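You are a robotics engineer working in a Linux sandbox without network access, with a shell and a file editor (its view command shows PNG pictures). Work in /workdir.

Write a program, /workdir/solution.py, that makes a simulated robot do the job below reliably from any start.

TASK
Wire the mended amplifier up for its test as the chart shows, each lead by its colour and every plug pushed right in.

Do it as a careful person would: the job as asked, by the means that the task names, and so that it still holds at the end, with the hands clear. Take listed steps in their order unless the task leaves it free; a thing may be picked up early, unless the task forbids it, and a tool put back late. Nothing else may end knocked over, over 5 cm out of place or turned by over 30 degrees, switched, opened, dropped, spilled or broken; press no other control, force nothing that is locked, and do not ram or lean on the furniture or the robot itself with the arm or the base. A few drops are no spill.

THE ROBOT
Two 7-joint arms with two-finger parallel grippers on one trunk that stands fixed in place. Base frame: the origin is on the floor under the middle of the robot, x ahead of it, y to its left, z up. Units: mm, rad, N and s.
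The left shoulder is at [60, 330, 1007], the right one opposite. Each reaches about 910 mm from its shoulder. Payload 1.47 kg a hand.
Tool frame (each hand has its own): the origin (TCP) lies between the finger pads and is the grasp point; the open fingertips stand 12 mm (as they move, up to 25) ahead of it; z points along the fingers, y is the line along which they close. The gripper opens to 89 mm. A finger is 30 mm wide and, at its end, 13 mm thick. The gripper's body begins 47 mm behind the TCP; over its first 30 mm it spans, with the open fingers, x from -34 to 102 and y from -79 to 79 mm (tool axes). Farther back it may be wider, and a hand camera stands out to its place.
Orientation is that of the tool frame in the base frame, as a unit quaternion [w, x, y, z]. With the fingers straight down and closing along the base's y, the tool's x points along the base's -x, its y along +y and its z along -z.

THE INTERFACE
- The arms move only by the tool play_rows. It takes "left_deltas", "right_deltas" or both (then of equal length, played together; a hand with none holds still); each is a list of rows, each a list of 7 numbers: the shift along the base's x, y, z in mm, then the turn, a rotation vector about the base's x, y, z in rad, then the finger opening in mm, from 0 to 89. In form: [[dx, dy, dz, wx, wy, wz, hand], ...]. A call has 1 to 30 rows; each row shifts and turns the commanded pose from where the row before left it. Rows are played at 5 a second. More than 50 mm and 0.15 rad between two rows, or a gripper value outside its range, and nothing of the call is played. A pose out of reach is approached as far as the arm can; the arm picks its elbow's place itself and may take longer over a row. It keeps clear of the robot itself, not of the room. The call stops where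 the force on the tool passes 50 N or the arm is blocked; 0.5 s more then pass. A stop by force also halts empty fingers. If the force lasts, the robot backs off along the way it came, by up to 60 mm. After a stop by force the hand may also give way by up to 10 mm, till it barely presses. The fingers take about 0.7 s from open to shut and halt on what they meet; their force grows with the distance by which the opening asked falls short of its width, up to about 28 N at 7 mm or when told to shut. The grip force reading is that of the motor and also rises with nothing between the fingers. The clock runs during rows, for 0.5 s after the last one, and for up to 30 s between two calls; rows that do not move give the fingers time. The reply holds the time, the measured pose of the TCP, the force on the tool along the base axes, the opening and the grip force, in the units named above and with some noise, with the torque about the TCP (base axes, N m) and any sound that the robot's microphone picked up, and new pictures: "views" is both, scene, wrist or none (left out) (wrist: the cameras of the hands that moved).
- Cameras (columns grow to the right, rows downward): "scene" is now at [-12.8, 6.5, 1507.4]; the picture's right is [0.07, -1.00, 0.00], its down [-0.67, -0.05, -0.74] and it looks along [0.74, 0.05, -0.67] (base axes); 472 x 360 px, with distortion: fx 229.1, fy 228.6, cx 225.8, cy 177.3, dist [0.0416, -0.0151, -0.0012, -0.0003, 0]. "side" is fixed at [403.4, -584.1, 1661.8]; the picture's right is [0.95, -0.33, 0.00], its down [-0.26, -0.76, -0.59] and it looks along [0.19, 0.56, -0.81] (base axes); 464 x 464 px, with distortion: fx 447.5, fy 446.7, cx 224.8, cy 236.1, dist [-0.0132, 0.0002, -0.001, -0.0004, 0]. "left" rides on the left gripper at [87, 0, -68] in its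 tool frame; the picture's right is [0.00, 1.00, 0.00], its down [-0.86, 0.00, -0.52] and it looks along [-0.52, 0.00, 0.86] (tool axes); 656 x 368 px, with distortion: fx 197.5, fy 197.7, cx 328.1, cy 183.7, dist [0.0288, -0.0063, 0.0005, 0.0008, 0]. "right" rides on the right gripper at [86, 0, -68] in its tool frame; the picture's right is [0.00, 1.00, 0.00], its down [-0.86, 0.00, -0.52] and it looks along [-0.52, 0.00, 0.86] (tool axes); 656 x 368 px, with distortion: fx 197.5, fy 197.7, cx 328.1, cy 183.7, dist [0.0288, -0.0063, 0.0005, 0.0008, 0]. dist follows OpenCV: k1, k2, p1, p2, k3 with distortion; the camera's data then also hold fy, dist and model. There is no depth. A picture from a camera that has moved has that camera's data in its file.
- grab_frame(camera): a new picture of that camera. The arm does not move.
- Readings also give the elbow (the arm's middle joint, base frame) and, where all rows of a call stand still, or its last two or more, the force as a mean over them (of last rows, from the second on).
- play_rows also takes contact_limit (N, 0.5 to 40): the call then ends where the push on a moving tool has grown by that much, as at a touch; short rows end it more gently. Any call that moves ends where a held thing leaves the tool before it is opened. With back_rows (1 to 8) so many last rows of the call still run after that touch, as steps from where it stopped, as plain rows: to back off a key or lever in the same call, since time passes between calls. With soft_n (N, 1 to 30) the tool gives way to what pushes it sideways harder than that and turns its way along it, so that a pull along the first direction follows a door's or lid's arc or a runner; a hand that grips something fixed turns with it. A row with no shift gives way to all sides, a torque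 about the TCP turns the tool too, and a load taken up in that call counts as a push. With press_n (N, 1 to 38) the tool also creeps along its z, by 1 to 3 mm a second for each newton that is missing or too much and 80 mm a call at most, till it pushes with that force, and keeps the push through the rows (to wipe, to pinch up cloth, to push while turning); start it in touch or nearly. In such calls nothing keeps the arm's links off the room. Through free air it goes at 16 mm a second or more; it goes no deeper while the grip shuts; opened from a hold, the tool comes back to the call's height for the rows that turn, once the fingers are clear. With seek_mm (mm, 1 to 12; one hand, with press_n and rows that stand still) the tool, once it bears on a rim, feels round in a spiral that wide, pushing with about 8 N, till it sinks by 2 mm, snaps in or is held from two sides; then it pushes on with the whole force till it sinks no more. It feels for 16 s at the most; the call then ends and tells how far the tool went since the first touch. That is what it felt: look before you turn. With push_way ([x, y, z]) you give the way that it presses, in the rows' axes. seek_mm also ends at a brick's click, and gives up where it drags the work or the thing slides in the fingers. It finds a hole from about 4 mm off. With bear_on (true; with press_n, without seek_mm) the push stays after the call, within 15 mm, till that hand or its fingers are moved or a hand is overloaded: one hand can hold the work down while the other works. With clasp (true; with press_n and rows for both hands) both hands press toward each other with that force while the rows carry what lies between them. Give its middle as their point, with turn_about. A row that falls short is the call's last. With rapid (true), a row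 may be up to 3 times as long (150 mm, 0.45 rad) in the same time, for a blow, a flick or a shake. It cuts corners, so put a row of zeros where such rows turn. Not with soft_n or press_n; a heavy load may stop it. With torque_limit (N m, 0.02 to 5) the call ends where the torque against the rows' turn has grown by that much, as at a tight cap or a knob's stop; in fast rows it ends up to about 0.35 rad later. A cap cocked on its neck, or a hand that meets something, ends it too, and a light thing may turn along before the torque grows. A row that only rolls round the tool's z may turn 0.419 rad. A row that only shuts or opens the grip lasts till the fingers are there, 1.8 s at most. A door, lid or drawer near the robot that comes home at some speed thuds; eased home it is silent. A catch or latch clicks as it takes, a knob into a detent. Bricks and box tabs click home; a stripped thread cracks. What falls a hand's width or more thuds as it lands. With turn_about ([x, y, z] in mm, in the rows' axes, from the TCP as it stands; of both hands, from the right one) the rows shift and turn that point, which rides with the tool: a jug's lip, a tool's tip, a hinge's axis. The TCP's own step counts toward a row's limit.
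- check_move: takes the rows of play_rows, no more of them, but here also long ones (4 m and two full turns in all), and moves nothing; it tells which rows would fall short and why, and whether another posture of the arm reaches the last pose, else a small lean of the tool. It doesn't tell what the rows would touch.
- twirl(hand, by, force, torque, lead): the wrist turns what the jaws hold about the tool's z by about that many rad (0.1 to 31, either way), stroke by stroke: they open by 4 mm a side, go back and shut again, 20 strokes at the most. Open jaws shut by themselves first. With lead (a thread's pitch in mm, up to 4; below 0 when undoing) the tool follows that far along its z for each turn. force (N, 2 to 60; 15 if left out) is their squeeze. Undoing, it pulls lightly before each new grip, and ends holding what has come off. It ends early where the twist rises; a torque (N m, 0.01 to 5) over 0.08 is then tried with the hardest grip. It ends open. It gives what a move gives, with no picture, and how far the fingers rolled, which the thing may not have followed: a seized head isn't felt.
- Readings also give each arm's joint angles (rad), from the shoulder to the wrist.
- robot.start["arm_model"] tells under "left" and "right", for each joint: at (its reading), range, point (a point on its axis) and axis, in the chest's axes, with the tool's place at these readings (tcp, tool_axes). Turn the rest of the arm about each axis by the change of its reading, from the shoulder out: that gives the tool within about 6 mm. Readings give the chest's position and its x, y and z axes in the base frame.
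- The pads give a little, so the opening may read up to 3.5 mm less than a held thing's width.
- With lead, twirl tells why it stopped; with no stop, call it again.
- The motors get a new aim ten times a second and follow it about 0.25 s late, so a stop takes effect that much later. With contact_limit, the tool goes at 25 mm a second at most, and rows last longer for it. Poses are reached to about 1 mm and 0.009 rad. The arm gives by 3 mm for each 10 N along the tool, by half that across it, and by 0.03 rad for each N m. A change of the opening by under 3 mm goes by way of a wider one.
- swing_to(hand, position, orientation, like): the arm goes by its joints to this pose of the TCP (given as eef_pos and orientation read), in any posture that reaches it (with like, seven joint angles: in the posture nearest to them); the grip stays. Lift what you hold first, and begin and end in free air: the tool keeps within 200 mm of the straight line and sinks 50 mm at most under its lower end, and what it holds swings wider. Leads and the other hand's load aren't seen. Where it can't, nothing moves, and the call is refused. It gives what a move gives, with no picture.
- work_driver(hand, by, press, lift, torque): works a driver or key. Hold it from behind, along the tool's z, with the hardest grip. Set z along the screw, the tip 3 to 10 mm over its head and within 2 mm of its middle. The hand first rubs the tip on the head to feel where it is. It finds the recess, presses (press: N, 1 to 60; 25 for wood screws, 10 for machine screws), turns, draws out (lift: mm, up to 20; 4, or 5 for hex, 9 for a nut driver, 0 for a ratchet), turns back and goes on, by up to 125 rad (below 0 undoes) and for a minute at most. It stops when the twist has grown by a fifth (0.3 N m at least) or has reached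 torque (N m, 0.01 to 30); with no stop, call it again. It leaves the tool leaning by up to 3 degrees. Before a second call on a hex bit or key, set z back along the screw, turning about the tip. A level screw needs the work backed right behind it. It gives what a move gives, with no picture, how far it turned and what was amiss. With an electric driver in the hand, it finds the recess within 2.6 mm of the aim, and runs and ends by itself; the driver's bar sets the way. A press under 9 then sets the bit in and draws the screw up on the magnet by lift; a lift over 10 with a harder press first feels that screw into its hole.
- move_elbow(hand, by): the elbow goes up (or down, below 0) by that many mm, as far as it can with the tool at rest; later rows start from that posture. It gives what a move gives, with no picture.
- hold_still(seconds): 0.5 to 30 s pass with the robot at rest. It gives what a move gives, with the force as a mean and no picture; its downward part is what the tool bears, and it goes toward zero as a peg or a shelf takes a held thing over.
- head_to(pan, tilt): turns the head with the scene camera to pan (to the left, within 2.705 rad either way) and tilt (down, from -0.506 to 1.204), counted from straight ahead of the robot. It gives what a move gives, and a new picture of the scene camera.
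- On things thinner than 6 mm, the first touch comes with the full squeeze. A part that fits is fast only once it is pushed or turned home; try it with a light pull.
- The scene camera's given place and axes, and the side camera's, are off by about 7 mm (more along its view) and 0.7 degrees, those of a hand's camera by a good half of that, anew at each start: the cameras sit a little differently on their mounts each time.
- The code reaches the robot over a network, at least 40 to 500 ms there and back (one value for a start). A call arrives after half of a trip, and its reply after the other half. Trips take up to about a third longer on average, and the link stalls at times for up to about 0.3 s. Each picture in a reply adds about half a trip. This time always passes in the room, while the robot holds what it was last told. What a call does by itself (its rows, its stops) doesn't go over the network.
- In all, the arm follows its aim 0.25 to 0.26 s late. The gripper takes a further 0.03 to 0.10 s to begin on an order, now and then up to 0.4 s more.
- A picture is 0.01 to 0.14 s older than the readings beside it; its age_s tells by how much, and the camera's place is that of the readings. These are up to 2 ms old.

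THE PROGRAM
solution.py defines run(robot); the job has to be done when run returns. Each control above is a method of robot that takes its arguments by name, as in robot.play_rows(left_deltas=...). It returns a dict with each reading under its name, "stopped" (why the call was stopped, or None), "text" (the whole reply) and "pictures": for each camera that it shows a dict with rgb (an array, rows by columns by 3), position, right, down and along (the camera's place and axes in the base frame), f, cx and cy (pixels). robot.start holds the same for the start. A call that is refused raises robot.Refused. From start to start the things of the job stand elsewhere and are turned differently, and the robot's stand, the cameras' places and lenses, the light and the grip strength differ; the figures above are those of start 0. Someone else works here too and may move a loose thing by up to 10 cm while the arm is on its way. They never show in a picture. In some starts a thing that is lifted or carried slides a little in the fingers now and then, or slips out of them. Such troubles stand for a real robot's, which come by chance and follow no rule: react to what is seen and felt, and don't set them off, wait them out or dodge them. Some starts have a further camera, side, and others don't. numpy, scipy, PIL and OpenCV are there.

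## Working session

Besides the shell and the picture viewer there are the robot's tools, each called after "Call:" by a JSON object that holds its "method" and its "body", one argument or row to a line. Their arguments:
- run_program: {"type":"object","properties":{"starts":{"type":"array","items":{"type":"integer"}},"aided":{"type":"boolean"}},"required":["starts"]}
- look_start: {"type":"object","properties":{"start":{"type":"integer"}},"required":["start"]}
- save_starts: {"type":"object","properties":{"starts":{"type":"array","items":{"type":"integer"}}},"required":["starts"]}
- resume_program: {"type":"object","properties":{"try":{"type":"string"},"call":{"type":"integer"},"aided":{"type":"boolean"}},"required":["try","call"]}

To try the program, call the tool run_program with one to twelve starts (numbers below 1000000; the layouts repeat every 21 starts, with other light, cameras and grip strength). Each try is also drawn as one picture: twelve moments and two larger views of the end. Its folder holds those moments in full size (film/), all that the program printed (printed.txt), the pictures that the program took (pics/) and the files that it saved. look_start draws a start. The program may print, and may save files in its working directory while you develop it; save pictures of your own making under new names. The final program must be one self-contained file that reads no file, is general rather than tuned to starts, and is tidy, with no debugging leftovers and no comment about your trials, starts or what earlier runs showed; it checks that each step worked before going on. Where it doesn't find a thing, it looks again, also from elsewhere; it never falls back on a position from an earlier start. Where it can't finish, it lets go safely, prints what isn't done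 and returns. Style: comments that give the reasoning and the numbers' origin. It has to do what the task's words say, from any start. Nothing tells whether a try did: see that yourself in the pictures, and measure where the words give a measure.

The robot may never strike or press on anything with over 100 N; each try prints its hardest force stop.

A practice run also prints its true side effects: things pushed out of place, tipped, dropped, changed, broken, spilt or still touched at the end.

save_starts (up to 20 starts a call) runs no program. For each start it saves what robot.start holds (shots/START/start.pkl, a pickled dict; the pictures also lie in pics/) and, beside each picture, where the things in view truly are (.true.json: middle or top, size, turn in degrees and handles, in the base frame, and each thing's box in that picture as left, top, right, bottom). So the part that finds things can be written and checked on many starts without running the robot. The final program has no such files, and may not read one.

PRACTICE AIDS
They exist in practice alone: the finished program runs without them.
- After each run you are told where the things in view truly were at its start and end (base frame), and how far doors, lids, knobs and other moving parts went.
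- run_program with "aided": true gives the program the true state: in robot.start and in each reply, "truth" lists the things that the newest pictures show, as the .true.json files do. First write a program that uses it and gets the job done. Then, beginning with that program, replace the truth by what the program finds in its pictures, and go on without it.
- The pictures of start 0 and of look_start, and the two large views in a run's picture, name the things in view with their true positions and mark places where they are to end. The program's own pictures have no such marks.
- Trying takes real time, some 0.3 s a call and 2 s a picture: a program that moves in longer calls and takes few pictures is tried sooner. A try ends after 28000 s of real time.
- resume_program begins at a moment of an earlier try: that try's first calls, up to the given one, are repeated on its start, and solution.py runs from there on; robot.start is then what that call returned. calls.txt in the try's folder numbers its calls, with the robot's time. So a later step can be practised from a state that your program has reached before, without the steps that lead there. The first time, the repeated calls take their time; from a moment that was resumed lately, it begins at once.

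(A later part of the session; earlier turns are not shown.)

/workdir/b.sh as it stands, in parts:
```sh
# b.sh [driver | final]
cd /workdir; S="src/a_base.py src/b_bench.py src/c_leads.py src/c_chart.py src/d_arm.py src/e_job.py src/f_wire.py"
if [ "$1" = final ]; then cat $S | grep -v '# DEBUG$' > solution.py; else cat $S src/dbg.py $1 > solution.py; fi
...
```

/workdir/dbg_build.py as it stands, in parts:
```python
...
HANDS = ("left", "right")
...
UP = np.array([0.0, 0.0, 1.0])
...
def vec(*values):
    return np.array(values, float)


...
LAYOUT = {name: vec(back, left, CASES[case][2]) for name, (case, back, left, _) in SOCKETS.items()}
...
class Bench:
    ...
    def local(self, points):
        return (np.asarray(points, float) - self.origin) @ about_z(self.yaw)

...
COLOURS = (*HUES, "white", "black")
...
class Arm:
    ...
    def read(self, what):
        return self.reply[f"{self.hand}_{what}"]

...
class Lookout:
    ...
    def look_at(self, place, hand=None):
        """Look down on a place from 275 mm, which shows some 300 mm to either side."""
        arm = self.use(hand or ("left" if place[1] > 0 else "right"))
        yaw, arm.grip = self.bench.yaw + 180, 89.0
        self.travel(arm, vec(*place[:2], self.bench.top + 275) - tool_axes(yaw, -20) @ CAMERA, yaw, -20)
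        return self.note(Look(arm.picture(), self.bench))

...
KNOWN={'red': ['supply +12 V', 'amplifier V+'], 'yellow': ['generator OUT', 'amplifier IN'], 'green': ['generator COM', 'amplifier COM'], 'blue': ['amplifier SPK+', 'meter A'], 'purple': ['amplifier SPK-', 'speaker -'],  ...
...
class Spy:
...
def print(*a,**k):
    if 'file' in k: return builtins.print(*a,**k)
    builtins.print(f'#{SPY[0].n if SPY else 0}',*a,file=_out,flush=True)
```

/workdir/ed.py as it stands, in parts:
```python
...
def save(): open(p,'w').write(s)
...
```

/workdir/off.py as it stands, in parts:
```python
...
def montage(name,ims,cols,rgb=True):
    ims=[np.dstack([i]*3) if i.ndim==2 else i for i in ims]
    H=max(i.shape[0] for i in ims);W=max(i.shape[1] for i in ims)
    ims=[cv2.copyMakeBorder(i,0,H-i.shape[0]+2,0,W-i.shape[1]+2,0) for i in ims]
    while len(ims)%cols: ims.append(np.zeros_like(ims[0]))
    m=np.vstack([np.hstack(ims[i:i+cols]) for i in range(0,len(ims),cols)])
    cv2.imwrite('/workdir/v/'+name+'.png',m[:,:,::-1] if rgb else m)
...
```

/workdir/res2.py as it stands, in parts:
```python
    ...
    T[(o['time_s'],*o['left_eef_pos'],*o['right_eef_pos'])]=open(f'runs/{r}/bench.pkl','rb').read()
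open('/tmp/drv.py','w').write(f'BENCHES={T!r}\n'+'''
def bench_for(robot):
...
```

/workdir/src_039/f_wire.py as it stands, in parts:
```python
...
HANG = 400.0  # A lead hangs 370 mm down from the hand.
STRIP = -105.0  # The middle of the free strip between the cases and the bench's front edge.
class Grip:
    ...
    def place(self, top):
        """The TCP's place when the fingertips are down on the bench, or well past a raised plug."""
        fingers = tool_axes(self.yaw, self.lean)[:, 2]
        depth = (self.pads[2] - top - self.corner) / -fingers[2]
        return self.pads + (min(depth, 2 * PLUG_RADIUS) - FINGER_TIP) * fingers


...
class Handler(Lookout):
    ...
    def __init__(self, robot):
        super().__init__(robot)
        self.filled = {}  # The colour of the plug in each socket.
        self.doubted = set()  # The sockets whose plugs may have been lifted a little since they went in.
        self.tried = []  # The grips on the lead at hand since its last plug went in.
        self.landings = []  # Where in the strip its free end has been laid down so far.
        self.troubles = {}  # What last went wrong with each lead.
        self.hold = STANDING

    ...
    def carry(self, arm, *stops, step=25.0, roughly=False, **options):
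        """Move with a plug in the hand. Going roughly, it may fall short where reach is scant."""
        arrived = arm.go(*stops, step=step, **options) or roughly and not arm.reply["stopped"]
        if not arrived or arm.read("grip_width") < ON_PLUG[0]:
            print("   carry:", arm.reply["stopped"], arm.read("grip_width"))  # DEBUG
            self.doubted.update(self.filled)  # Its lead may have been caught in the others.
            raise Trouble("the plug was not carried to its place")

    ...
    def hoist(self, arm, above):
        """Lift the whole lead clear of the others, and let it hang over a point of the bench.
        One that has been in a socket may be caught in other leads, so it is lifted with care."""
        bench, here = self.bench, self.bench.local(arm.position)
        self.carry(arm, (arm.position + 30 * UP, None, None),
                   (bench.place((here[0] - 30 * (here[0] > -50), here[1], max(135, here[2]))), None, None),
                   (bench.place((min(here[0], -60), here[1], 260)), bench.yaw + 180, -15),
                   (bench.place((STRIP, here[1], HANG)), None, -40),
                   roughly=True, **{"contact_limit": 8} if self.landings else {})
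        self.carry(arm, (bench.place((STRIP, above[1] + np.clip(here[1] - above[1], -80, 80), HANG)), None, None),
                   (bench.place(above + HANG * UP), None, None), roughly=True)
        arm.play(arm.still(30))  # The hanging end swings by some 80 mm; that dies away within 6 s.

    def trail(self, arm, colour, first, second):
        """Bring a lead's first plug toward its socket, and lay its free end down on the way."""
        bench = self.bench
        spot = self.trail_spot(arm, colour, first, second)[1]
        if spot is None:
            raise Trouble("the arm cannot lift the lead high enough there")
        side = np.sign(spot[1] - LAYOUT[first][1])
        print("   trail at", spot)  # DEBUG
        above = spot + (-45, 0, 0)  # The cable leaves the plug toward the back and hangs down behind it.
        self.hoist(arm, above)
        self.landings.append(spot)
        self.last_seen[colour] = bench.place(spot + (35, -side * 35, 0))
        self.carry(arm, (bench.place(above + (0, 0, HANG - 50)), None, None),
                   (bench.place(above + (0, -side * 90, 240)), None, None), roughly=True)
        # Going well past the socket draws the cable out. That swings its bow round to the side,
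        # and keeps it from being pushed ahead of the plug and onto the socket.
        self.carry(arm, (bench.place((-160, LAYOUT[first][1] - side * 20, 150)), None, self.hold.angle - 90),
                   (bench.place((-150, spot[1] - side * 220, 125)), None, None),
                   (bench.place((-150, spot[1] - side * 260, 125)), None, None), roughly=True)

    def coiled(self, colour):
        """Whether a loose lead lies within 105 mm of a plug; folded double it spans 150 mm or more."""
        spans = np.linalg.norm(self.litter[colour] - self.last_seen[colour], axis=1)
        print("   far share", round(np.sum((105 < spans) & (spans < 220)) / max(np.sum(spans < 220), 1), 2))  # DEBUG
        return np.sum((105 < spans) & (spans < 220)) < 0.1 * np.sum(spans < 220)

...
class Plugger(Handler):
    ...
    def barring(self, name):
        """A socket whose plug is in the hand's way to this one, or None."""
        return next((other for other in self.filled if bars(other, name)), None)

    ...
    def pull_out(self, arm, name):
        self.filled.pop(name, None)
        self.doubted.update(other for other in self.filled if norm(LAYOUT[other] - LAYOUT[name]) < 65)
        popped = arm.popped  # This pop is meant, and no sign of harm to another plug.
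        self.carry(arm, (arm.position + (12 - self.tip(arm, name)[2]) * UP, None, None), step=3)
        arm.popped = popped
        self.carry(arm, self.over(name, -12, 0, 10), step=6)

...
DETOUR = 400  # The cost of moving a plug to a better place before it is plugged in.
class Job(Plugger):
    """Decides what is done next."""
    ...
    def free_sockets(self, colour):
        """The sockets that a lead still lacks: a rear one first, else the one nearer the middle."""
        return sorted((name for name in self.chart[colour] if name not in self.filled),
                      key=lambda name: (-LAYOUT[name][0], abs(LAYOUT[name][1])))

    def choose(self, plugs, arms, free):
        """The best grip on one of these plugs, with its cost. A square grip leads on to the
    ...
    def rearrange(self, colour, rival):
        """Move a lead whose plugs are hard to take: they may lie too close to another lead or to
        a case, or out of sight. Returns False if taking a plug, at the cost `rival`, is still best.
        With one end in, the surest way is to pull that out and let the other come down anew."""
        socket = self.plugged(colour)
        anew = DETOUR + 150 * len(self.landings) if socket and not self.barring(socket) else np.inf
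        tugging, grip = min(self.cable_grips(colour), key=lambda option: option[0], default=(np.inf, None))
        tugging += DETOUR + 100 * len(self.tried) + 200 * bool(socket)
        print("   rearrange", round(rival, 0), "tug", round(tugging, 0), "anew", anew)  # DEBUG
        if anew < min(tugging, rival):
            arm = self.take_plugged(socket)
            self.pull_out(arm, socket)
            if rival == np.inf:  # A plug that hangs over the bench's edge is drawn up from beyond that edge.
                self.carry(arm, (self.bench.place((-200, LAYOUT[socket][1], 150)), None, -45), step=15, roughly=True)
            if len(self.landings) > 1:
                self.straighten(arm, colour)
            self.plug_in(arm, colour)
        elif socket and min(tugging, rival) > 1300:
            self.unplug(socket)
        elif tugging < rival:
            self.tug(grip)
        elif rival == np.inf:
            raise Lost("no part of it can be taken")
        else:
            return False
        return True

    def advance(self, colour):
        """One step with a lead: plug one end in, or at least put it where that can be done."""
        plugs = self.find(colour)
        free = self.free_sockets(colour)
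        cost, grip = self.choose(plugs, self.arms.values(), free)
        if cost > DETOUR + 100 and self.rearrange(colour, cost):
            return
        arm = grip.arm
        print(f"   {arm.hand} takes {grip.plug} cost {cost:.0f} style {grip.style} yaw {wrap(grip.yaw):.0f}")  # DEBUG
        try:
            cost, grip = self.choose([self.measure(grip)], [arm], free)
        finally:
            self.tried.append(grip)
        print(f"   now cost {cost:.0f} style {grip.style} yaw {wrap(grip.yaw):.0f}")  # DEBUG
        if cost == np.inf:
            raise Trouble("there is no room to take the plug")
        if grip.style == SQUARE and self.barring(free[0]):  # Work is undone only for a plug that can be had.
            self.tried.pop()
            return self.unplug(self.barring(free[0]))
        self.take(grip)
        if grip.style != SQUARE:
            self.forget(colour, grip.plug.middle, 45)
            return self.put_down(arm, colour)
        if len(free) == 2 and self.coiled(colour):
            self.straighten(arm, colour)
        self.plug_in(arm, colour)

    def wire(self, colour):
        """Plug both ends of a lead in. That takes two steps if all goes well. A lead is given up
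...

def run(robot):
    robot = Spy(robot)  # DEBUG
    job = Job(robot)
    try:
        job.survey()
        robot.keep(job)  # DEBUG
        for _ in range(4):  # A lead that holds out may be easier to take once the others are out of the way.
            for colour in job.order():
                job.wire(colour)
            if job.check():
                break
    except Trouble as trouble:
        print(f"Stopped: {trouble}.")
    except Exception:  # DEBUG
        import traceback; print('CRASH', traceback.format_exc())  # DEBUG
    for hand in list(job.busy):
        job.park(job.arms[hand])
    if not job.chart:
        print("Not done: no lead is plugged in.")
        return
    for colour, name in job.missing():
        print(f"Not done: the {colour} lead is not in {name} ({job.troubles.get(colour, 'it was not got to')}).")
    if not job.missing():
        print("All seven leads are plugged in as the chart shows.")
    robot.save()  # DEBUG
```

View /workdir/v/a.png

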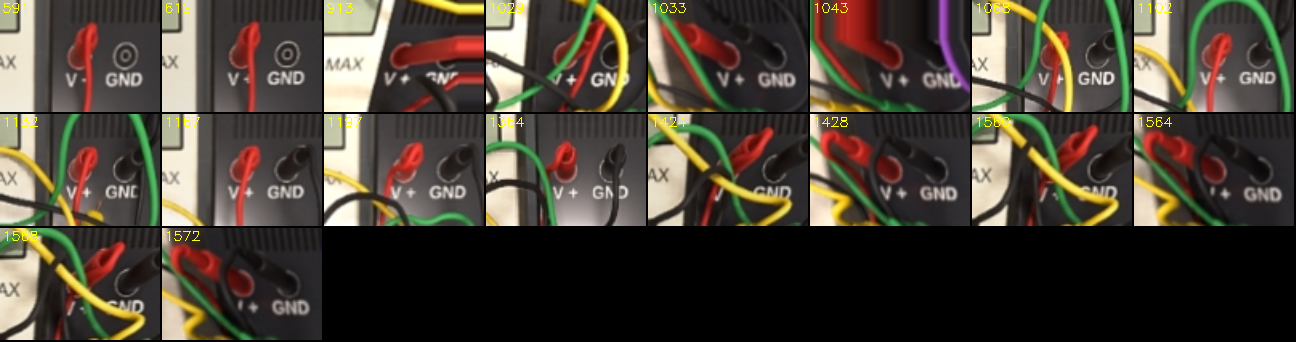

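```bash
cd /workdir; python3 raw.py 040_start633 479 516 545 583 617 647 675 710; for r in "430 465" "530 562" "580 592" "607 619" "635 678"; do set -- $r; sed -n $1,$2p runs/040_start633/calls.txt | awk '{printf "%s:%.1f%s ", $1, (p? $2-p:0), ($4=="play_rows"?"":"("$4")"); p=$2}'; echo; echo; done
```

```text
430:0.0(grab_frame) 431:3.3 432:2.0 433:3.0 434:1.1 435:6.6 436:1.9 437:2.4 438:1.2 439:1.3 440:1.4 441:1.8(swing_to) 442:14.8 443:3.0 444:6.6 445:2.1 446:3.0 447:2.7 448:0.9 449:2.4 450:2.0 451:2.5 452:1.8 453:0.9 454:1.9 455:5.6 456:1.8 457:1.3 458:1.2 459:1.5 460:1.5 461:2.3 462:1.4 463:3.6(swing_to) 464:3.5 465:0.1(grab_frame) 

530:0.0(grab_frame) 531:2.0 532:0.7 533:3.6 534:1.7(swing_to) 535:0.9 536:0.7 537:6.6 538:2.9 539:1.6 540:2.7 541:0.9(move_elbow) 542:0.8(move_elbow) 543:0.9(move_elbow) 544:0.8(move_elbow) 545:1.0 546:2.3 547:2.1 548:2.6 549:1.7 550:1.0 551:2.5 552:1.7 553:1.6 554:1.1 555:1.1 556:1.6 557:1.4 558:1.7 559:1.3 560:3.8(swing_to) 561:3.3 562:0.1(grab_frame) 

580:0.0(grab_frame) 581:4.0 582:1.9 583:3.0 584:1.2 585:1.0 586:1.2 587:1.3 588:1.6 589:1.5(swing_to) 590:3.2 591:0.0(grab_frame) 592:2.2 

607:0.0(grab_frame) 608:1.5 609:1.5(swing_to) 610:3.3 611:2.0 612:2.7 613:1.2 614:1.3 615:1.4 616:1.3 617:2.4(swing_to) 618:3.9 619:0.0(grab_frame) 

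635:0.0(grab_frame) 636:1.6 637:1.5(swing_to) 638:3.7 639:1.6 640:0.9 641:3.1 642:1.1 643:2.4 644:1.1 645:3.7 646:14.3 647:2.1 648:6.6 649:6.5 650:2.2 651:3.7 652:0.1(grab_frame) 653:1.6 654:1.7(swing_to) 655:14.9 656:3.3 657:6.6 658:2.1 659:3.2 660:2.7 661:1.7 662:2.5 663:2.1 664:2.6 665:1.7 666:1.0 667:2.2 668:2.6 669:1.8 670:1.5 671:1.2 672:1.1 673:1.4 674:1.5 675:1.4 676:2.9(swing_to) 677:2.8 678:0.0(grab_frame) 
```

View /workdir/v/a.png

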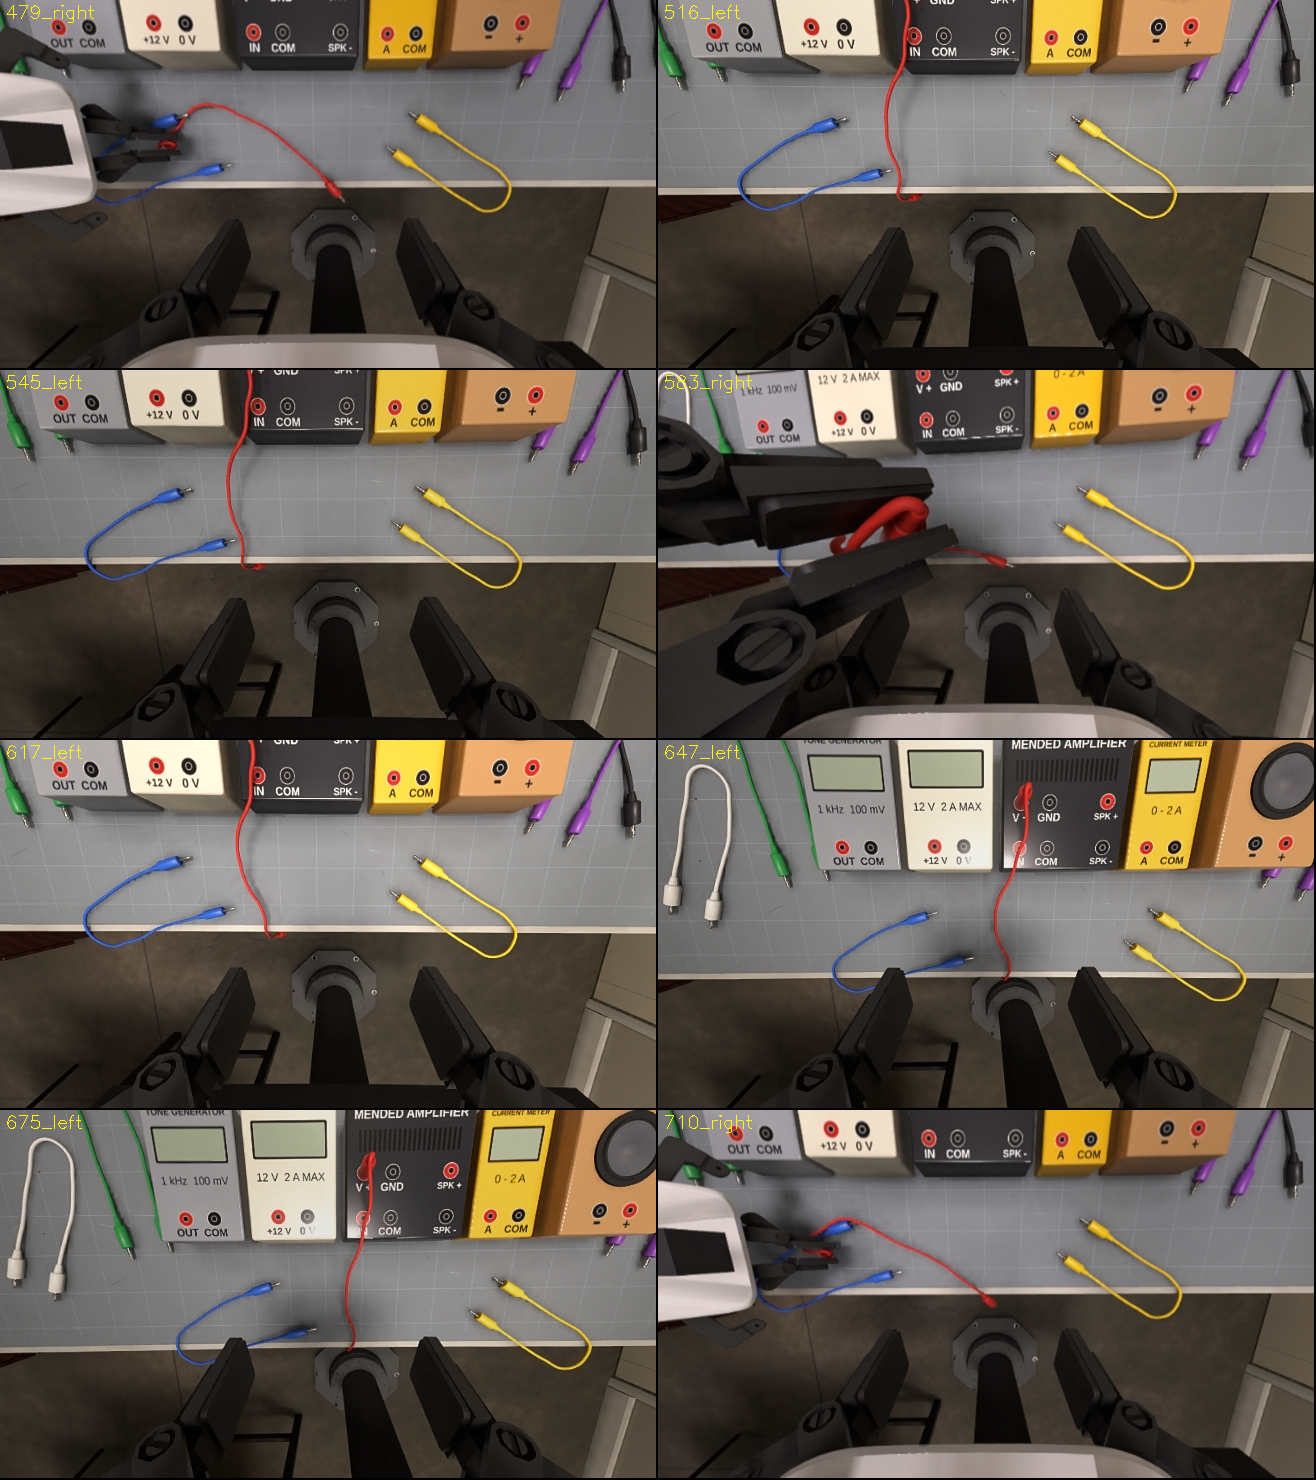

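```bash
cd /workdir; cat ed.py; cat > e1.py <<'E'
import re
p='src/f_wire.py'; s=open(p).read()
def rep(a,b):
    global s
    assert s.count(a)==1,(s.count(a),a)
    s=s.replace(a,b)
rep('''        self.troubles = {}  # What''','''        self.drift = dict.fromkeys(COLOURS, 0.0)  # By how much farther back each lead is to be laid down.
        self.overhang = False  # Whether a plug of the lead at hand hangs over the bench's front edge.
        self.troubles = {}  # What''')
rep('''        One that has been in a socket may be caught in other leads, so it is lifted with care."""
        bench, here = self.bench, self.bench.local(arm.position)
        self.carry(arm, (arm.position + 30 * UP, None, None),
                   (bench.place((here[0] - 30 * (here[0] > -50), here[1], max(135, here[2]))), None, None),
                   (bench.place((min(here[0], -60), here[1], 260)), bench.yaw + 180, -15),
                   (bench.place((STRIP, here[1], HANG)), None, -40),
                   roughly=True, **{"contact_limit": 8} if self.landings else {})
''','''        One that has been in a socket may be caught in other leads, so it is lifted with care."""
        bench, here = self.bench, self.bench.local(arm.position)
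        way = [(bench.place((min(here[0], -60), here[1], 260)), bench.yaw + 180, -15)]
        if self.overhang:  # The hanging plug would hook under the edge, so it is drawn up 85 mm beyond that.
            way = [(bench.place((-250, here[1], height)), bench.yaw + 180, -40) for height in (150, HANG)]
        self.carry(arm, (arm.position + 30 * UP, None, None),
                   (bench.place((here[0] - 30 * (here[0] > -50), here[1], max(135, here[2]))), None, None),
                   *way, (bench.place((STRIP, here[1], HANG)), None, -40),
                   roughly=True, **{"contact_limit": 8} if self.landings or self.overhang else {})
''')
rep('''        above = spot + (-45, 0, 0)  # The cable leaves the plug toward the back and hangs down behind it.
''','''        drift = self.drift[colour]
        above = spot + (drift - 45, 0, 0)  # The cable leaves the plug toward the back and hangs down behind it.
''')
rep('''print("   trail at", spot)''','''print("   trail at", spot, self.drift[colour], self.overhang)''')
rep('''        self.carry(arm, (bench.place((-160, LAYOUT[first][1] - side * 20, 150)), None, self.hold.angle - 90),
                   (bench.place((-150, spot[1] - side * 220, 125)), None, None),
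                   (bench.place((-150, spot[1] - side * 260, 125)), None, None), roughly=True)
''','''        self.carry(arm, (bench.place((drift - 160, LAYOUT[first][1] - side * 20, 150)), None, self.hold.angle - 90),
                   (bench.place((drift - 150, spot[1] - side * 220, 125)), None, None),
                   (bench.place((drift - 150, spot[1] - side * 260, 125)), None, None), roughly=True)

    def reaches_edge(self, colour):
        """Whether a lead's cable runs up to the bench's front edge, whose pale rim is left out."""
        back, left, _ = self.bench.local(self.litter[colour]).T
        return np.sum((-155 < back) & (back < -145) & (np.abs(left) < 500)) >= 3

    def mend_aim(self, colour):
        """A curved cable hangs up to 50 mm off the plumb line, and does so again in the same grip.
        So after a miss over the edge or against the cases, the next landing is shifted."""
        too_far_back = self.bench.local(self.last_seen[colour])[0] > -75
        self.drift[colour] = np.clip(self.drift[colour] + (45 if self.overhang else -25 * too_far_back), -25, 60)
''')
rep('''        anew = DETOUR + 150 * len(self.landings) if socket and not self.barring(socket) else np.inf
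''','''        anew = DETOUR + (50 if self.overhang else 150) * len(self.landings)
        if not socket or self.barring(socket):
            anew = np.inf
''')
rep('''            self.pull_out(arm, socket)
            if rival == np.inf:  # A plug that hangs over the bench's edge is drawn up from beyond that edge.
                self.carry(arm, (self.bench.place((-200, LAYOUT[socket][1], 150)), None, -45), step=15, roughly=True)
            if len(self.landings) > 1:
''','''            self.pull_out(arm, socket)
            self.mend_aim(colour)
            if len(self.landings) > 1 and not self.overhang:
''')
rep('''        free = self.free_sockets(colour)
        cost, grip = self.choose(plugs, self.arms.values(), free)
''','''        free = self.free_sockets(colour)
        unseen = sum(plug.score > 0.8 for plug in plugs) < len(free)
        self.overhang = unseen and self.steps[colour] > 1 and self.reaches_edge(colour)
        print("   overhang", self.overhang, unseen, self.reaches_edge(colour))  # DEBUG
        cost, grip = self.choose(plugs, self.arms.values(), free)
''')
rep('''        if len(free) == 2 and self.coiled(colour):''','''        if len(free) == 2 and not self.overhang and self.coiled(colour):''')
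open(p,'w').write(s)
E
cp -r src src_040; python3 e1.py
python3 - <<'E'
import pickle
B={r:open(f'/workdir/runs/040_start{r}/bench.pkl','rb').read() for r in (633,1205)}
open('/workdir/src/t_two.py','w').write('BENCHES='+repr(B)+'''
def run(robot):
    robot=Spy(robot); job=Job(robot); bench=job.bench; t=robot.start['time_s']
    try:
        white=1000<t<1075
        bench.__dict__.update(pickle.loads(BENCHES[1205 if white else 633])); job.chart=KNOWN; job.busy=set()
        for h in HANDS: job.arms[h].grip=job.arms[h].read('grip_width')
        for c in COLOURS: job.last_seen[c]=bench.place((-90,0,0))
        if white:
            job.filled={n:c for c in KNOWN for n in KNOWN[c] if n!='speaker +'}
            job.last_seen['white']=bench.place((-108,-240,0)); job.steps['white']=28
            for m in ('throw_back','gauge','enter','pull_out','take_standing','push','put_down'):
                def wrapd(f,m=m):
                    def g(arm,*a,**k):
                        try: return f(arm,*a,**k)
                        finally:
                            print('   after',m); robot.grab_frame(camera=arm.hand)
                    return g
                setattr(job,m,wrapd(getattr(job,m)))
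            job.steps['white']=29
            job.wire('white'); job.look_at(bench.place((-60,-200,0)))
        else:
            job.filled={'amplifier V+':'red'}; job.steps['red']=24
            job.last_seen['red']=bench.place((-108,-90,0))
            class L(list):
                def clear(s): pass
            job.landings=L([vec(-143,-125,0)])
            job.wire('red'); job.look_at(bench.place((-60,60,0)))
    except Exception:
        import traceback; print('CRASH', traceback.format_exc())
    robot.save()
''')
E
bash b.sh src/t_two.py; sed -n '463,466p;562p' runs/040_start633/calls.txt
```

```text
s=None; p=None
def load(f):
    global s,p; p='src/'+f; s=open(p).read()
def save(): open(p,'w').write(s)
def rep(a,b,cnt=1):
    global s
    assert s.count(a)>=1,a
    s=s.replace(a,b,cnt)
def between(a,b,new):
    global s
    i=s.index(a); j=s.index(b,i) if b else len(s); s=s[:i]+new+s[j:]
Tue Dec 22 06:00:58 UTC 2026
463 1095.6 s swing_to
464 1099.1 s play_rows
465 1099.2 s grab_frame
466 1101.0 s play_rows
562 1284.2 s grab_frame
```

Call:
{"method": "resume_program", "body": {
  "try": "040_start1205",
  "call": 464
}}

```text
start 1205: the program ran to its end; ended at 1114 s after 34 calls; force stops 1, the hardest at 50 N; side effects: none; picture: runs/041_start1205/film.png
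truly, at the start (base frame, mm): red test lead middle [587.0, -76.0, 751.0]; red plug middle [617.0, -26.0, 748.0], turned 176.0 degrees; red plug middle [565.0, -23.0, 748.0], turned 176.0 degrees; black test lead middle [714.0, -439.0, 745.0]; black plug middle [609.0, -403.0, 748.0], turned -96.0 degrees; black plug middle [604.0, -454.0, 748.0], turned -96.0 degrees; yellow test lead middle [577.0, -209.0, 745.0]; yellow plug middle [610.0, -104.0, 748.0], turned 176.0 degrees; yellow plug middle [558.0, -100.0, 748.0], turned 176.0 degrees; green test lead middle [819.0, 404.0, 745.0]; green plug middle [712.0, 375.0, 748.0], turned -61.0 degrees; green plug middle [737.0, 329.0, 748.0], turned -61.0 degrees; blue test lead middle [588.0, 330.0, 745.0]; blue plug middle [542.0, 229.0, 748.0], turned -11.0 degrees; blue plug middle [593.0, 220.0, 748.0], turned -11.0 degrees; white test lead middle [753.0, 534.0, 745.0]
truly, at the end (base frame, mm): red test lead middle [694.0, 132.0, 828.0]; red plug middle [671.0, 144.0, 812.0], turned -85.0 degrees; red plug middle [715.0, 55.0, 790.0], turned -89.0 degrees; black test lead middle [664.0, 78.0, 805.0]; black plug middle [569.0, 107.0, 748.0], turned -167.0 degrees; black plug middle [715.0, 25.0, 791.0], turned -90.0 degrees; yellow test lead middle [702.0, 141.0, 823.0]; yellow plug middle [670.0, 245.0, 796.0], turned 98.0 degrees; yellow plug middle [670.0, 55.0, 790.0], turned -89.0 degrees; green test lead middle [712.0, 123.0, 832.0]; green plug middle [670.0, 25.0, 790.0], turned -89.0 degrees; green plug middle [670.0, 216.0, 803.0], turned 93.0 degrees; blue test lead middle [698.0, -27.0, 818.0]; blue plug middle [715.0, -35.0, 790.0], turned -90.0 degrees; blue plug middle [670.0, -85.0, 790.0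], turned 137.0 degrees; white test lead middle [701.0, -166.0, 828.0]
```

```bash
cd /workdir; cat runs/041_start1205/notes.txt; python3 - <<'E'
from raw import *
ims=[]
for f in ('07_1132s.png',):
    im=np.array(Image.open('runs/040_start1205/film/'+f).convert('RGB')); print(im.shape); ims.append(cv2.resize(im[110:260,230:430],None,fx=4,fy=4,interpolation=cv2.INTER_CUBIC))
N=sorted(f for f in os.listdir('runs/041_start1205/pics') if f.endswith('right.png')); print(N)
for f in N[-4:-1]: ims.append(np.array(Image.open('runs/041_start1205/pics/'+f).convert('RGB')))
montage('a',ims,2)
E
```

```text
#2 white look [-108. -240.] [(565,-172,747.4 y-120 d0 s0.96)]
#2    overhang False False False
#2    right takes (565,-172,747.4 y-120 d0 s0.96) cost -70 style (8.0, 20.0) yaw -120
#6    measured (566,-172,750.3 y-120 d-2 s0.91) low 2.4
#6    now cost -67 style (8.0, 20.0) yaw -120
#9    take: past 8.0 width 11.8 shoulder [-20.2  -0.   22.9] angle 8.1
#9    throw back from [ -99.1 -174.2   27.7] side -1.0
#11    after throw_back
#16    gauge 4.3 F [0.1 0.3 0.6]
#16    after gauge
#21    entry: off [ 0.2 -0.2  4.9] left 14.7 F [ 0.1 -0.3  0.9]
#22    seek: [-3.1 -0.3  3.8] False
#22    after enter
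#26    push: snap True proud -0.1 F 4.6 w 11.5 [-3.7 -0.5 11.3] -0.1* [-0.9 -1.1 13.6] -0.1*
#26    after push
#30    DONE speaker +
#34 real time 76
(400, 640, 3)
['516_right.png', '518_right.png', '520_right.png', '527_right.png', '532_right.png', '538_right.png', '542_right.png', '549_right.png']
```

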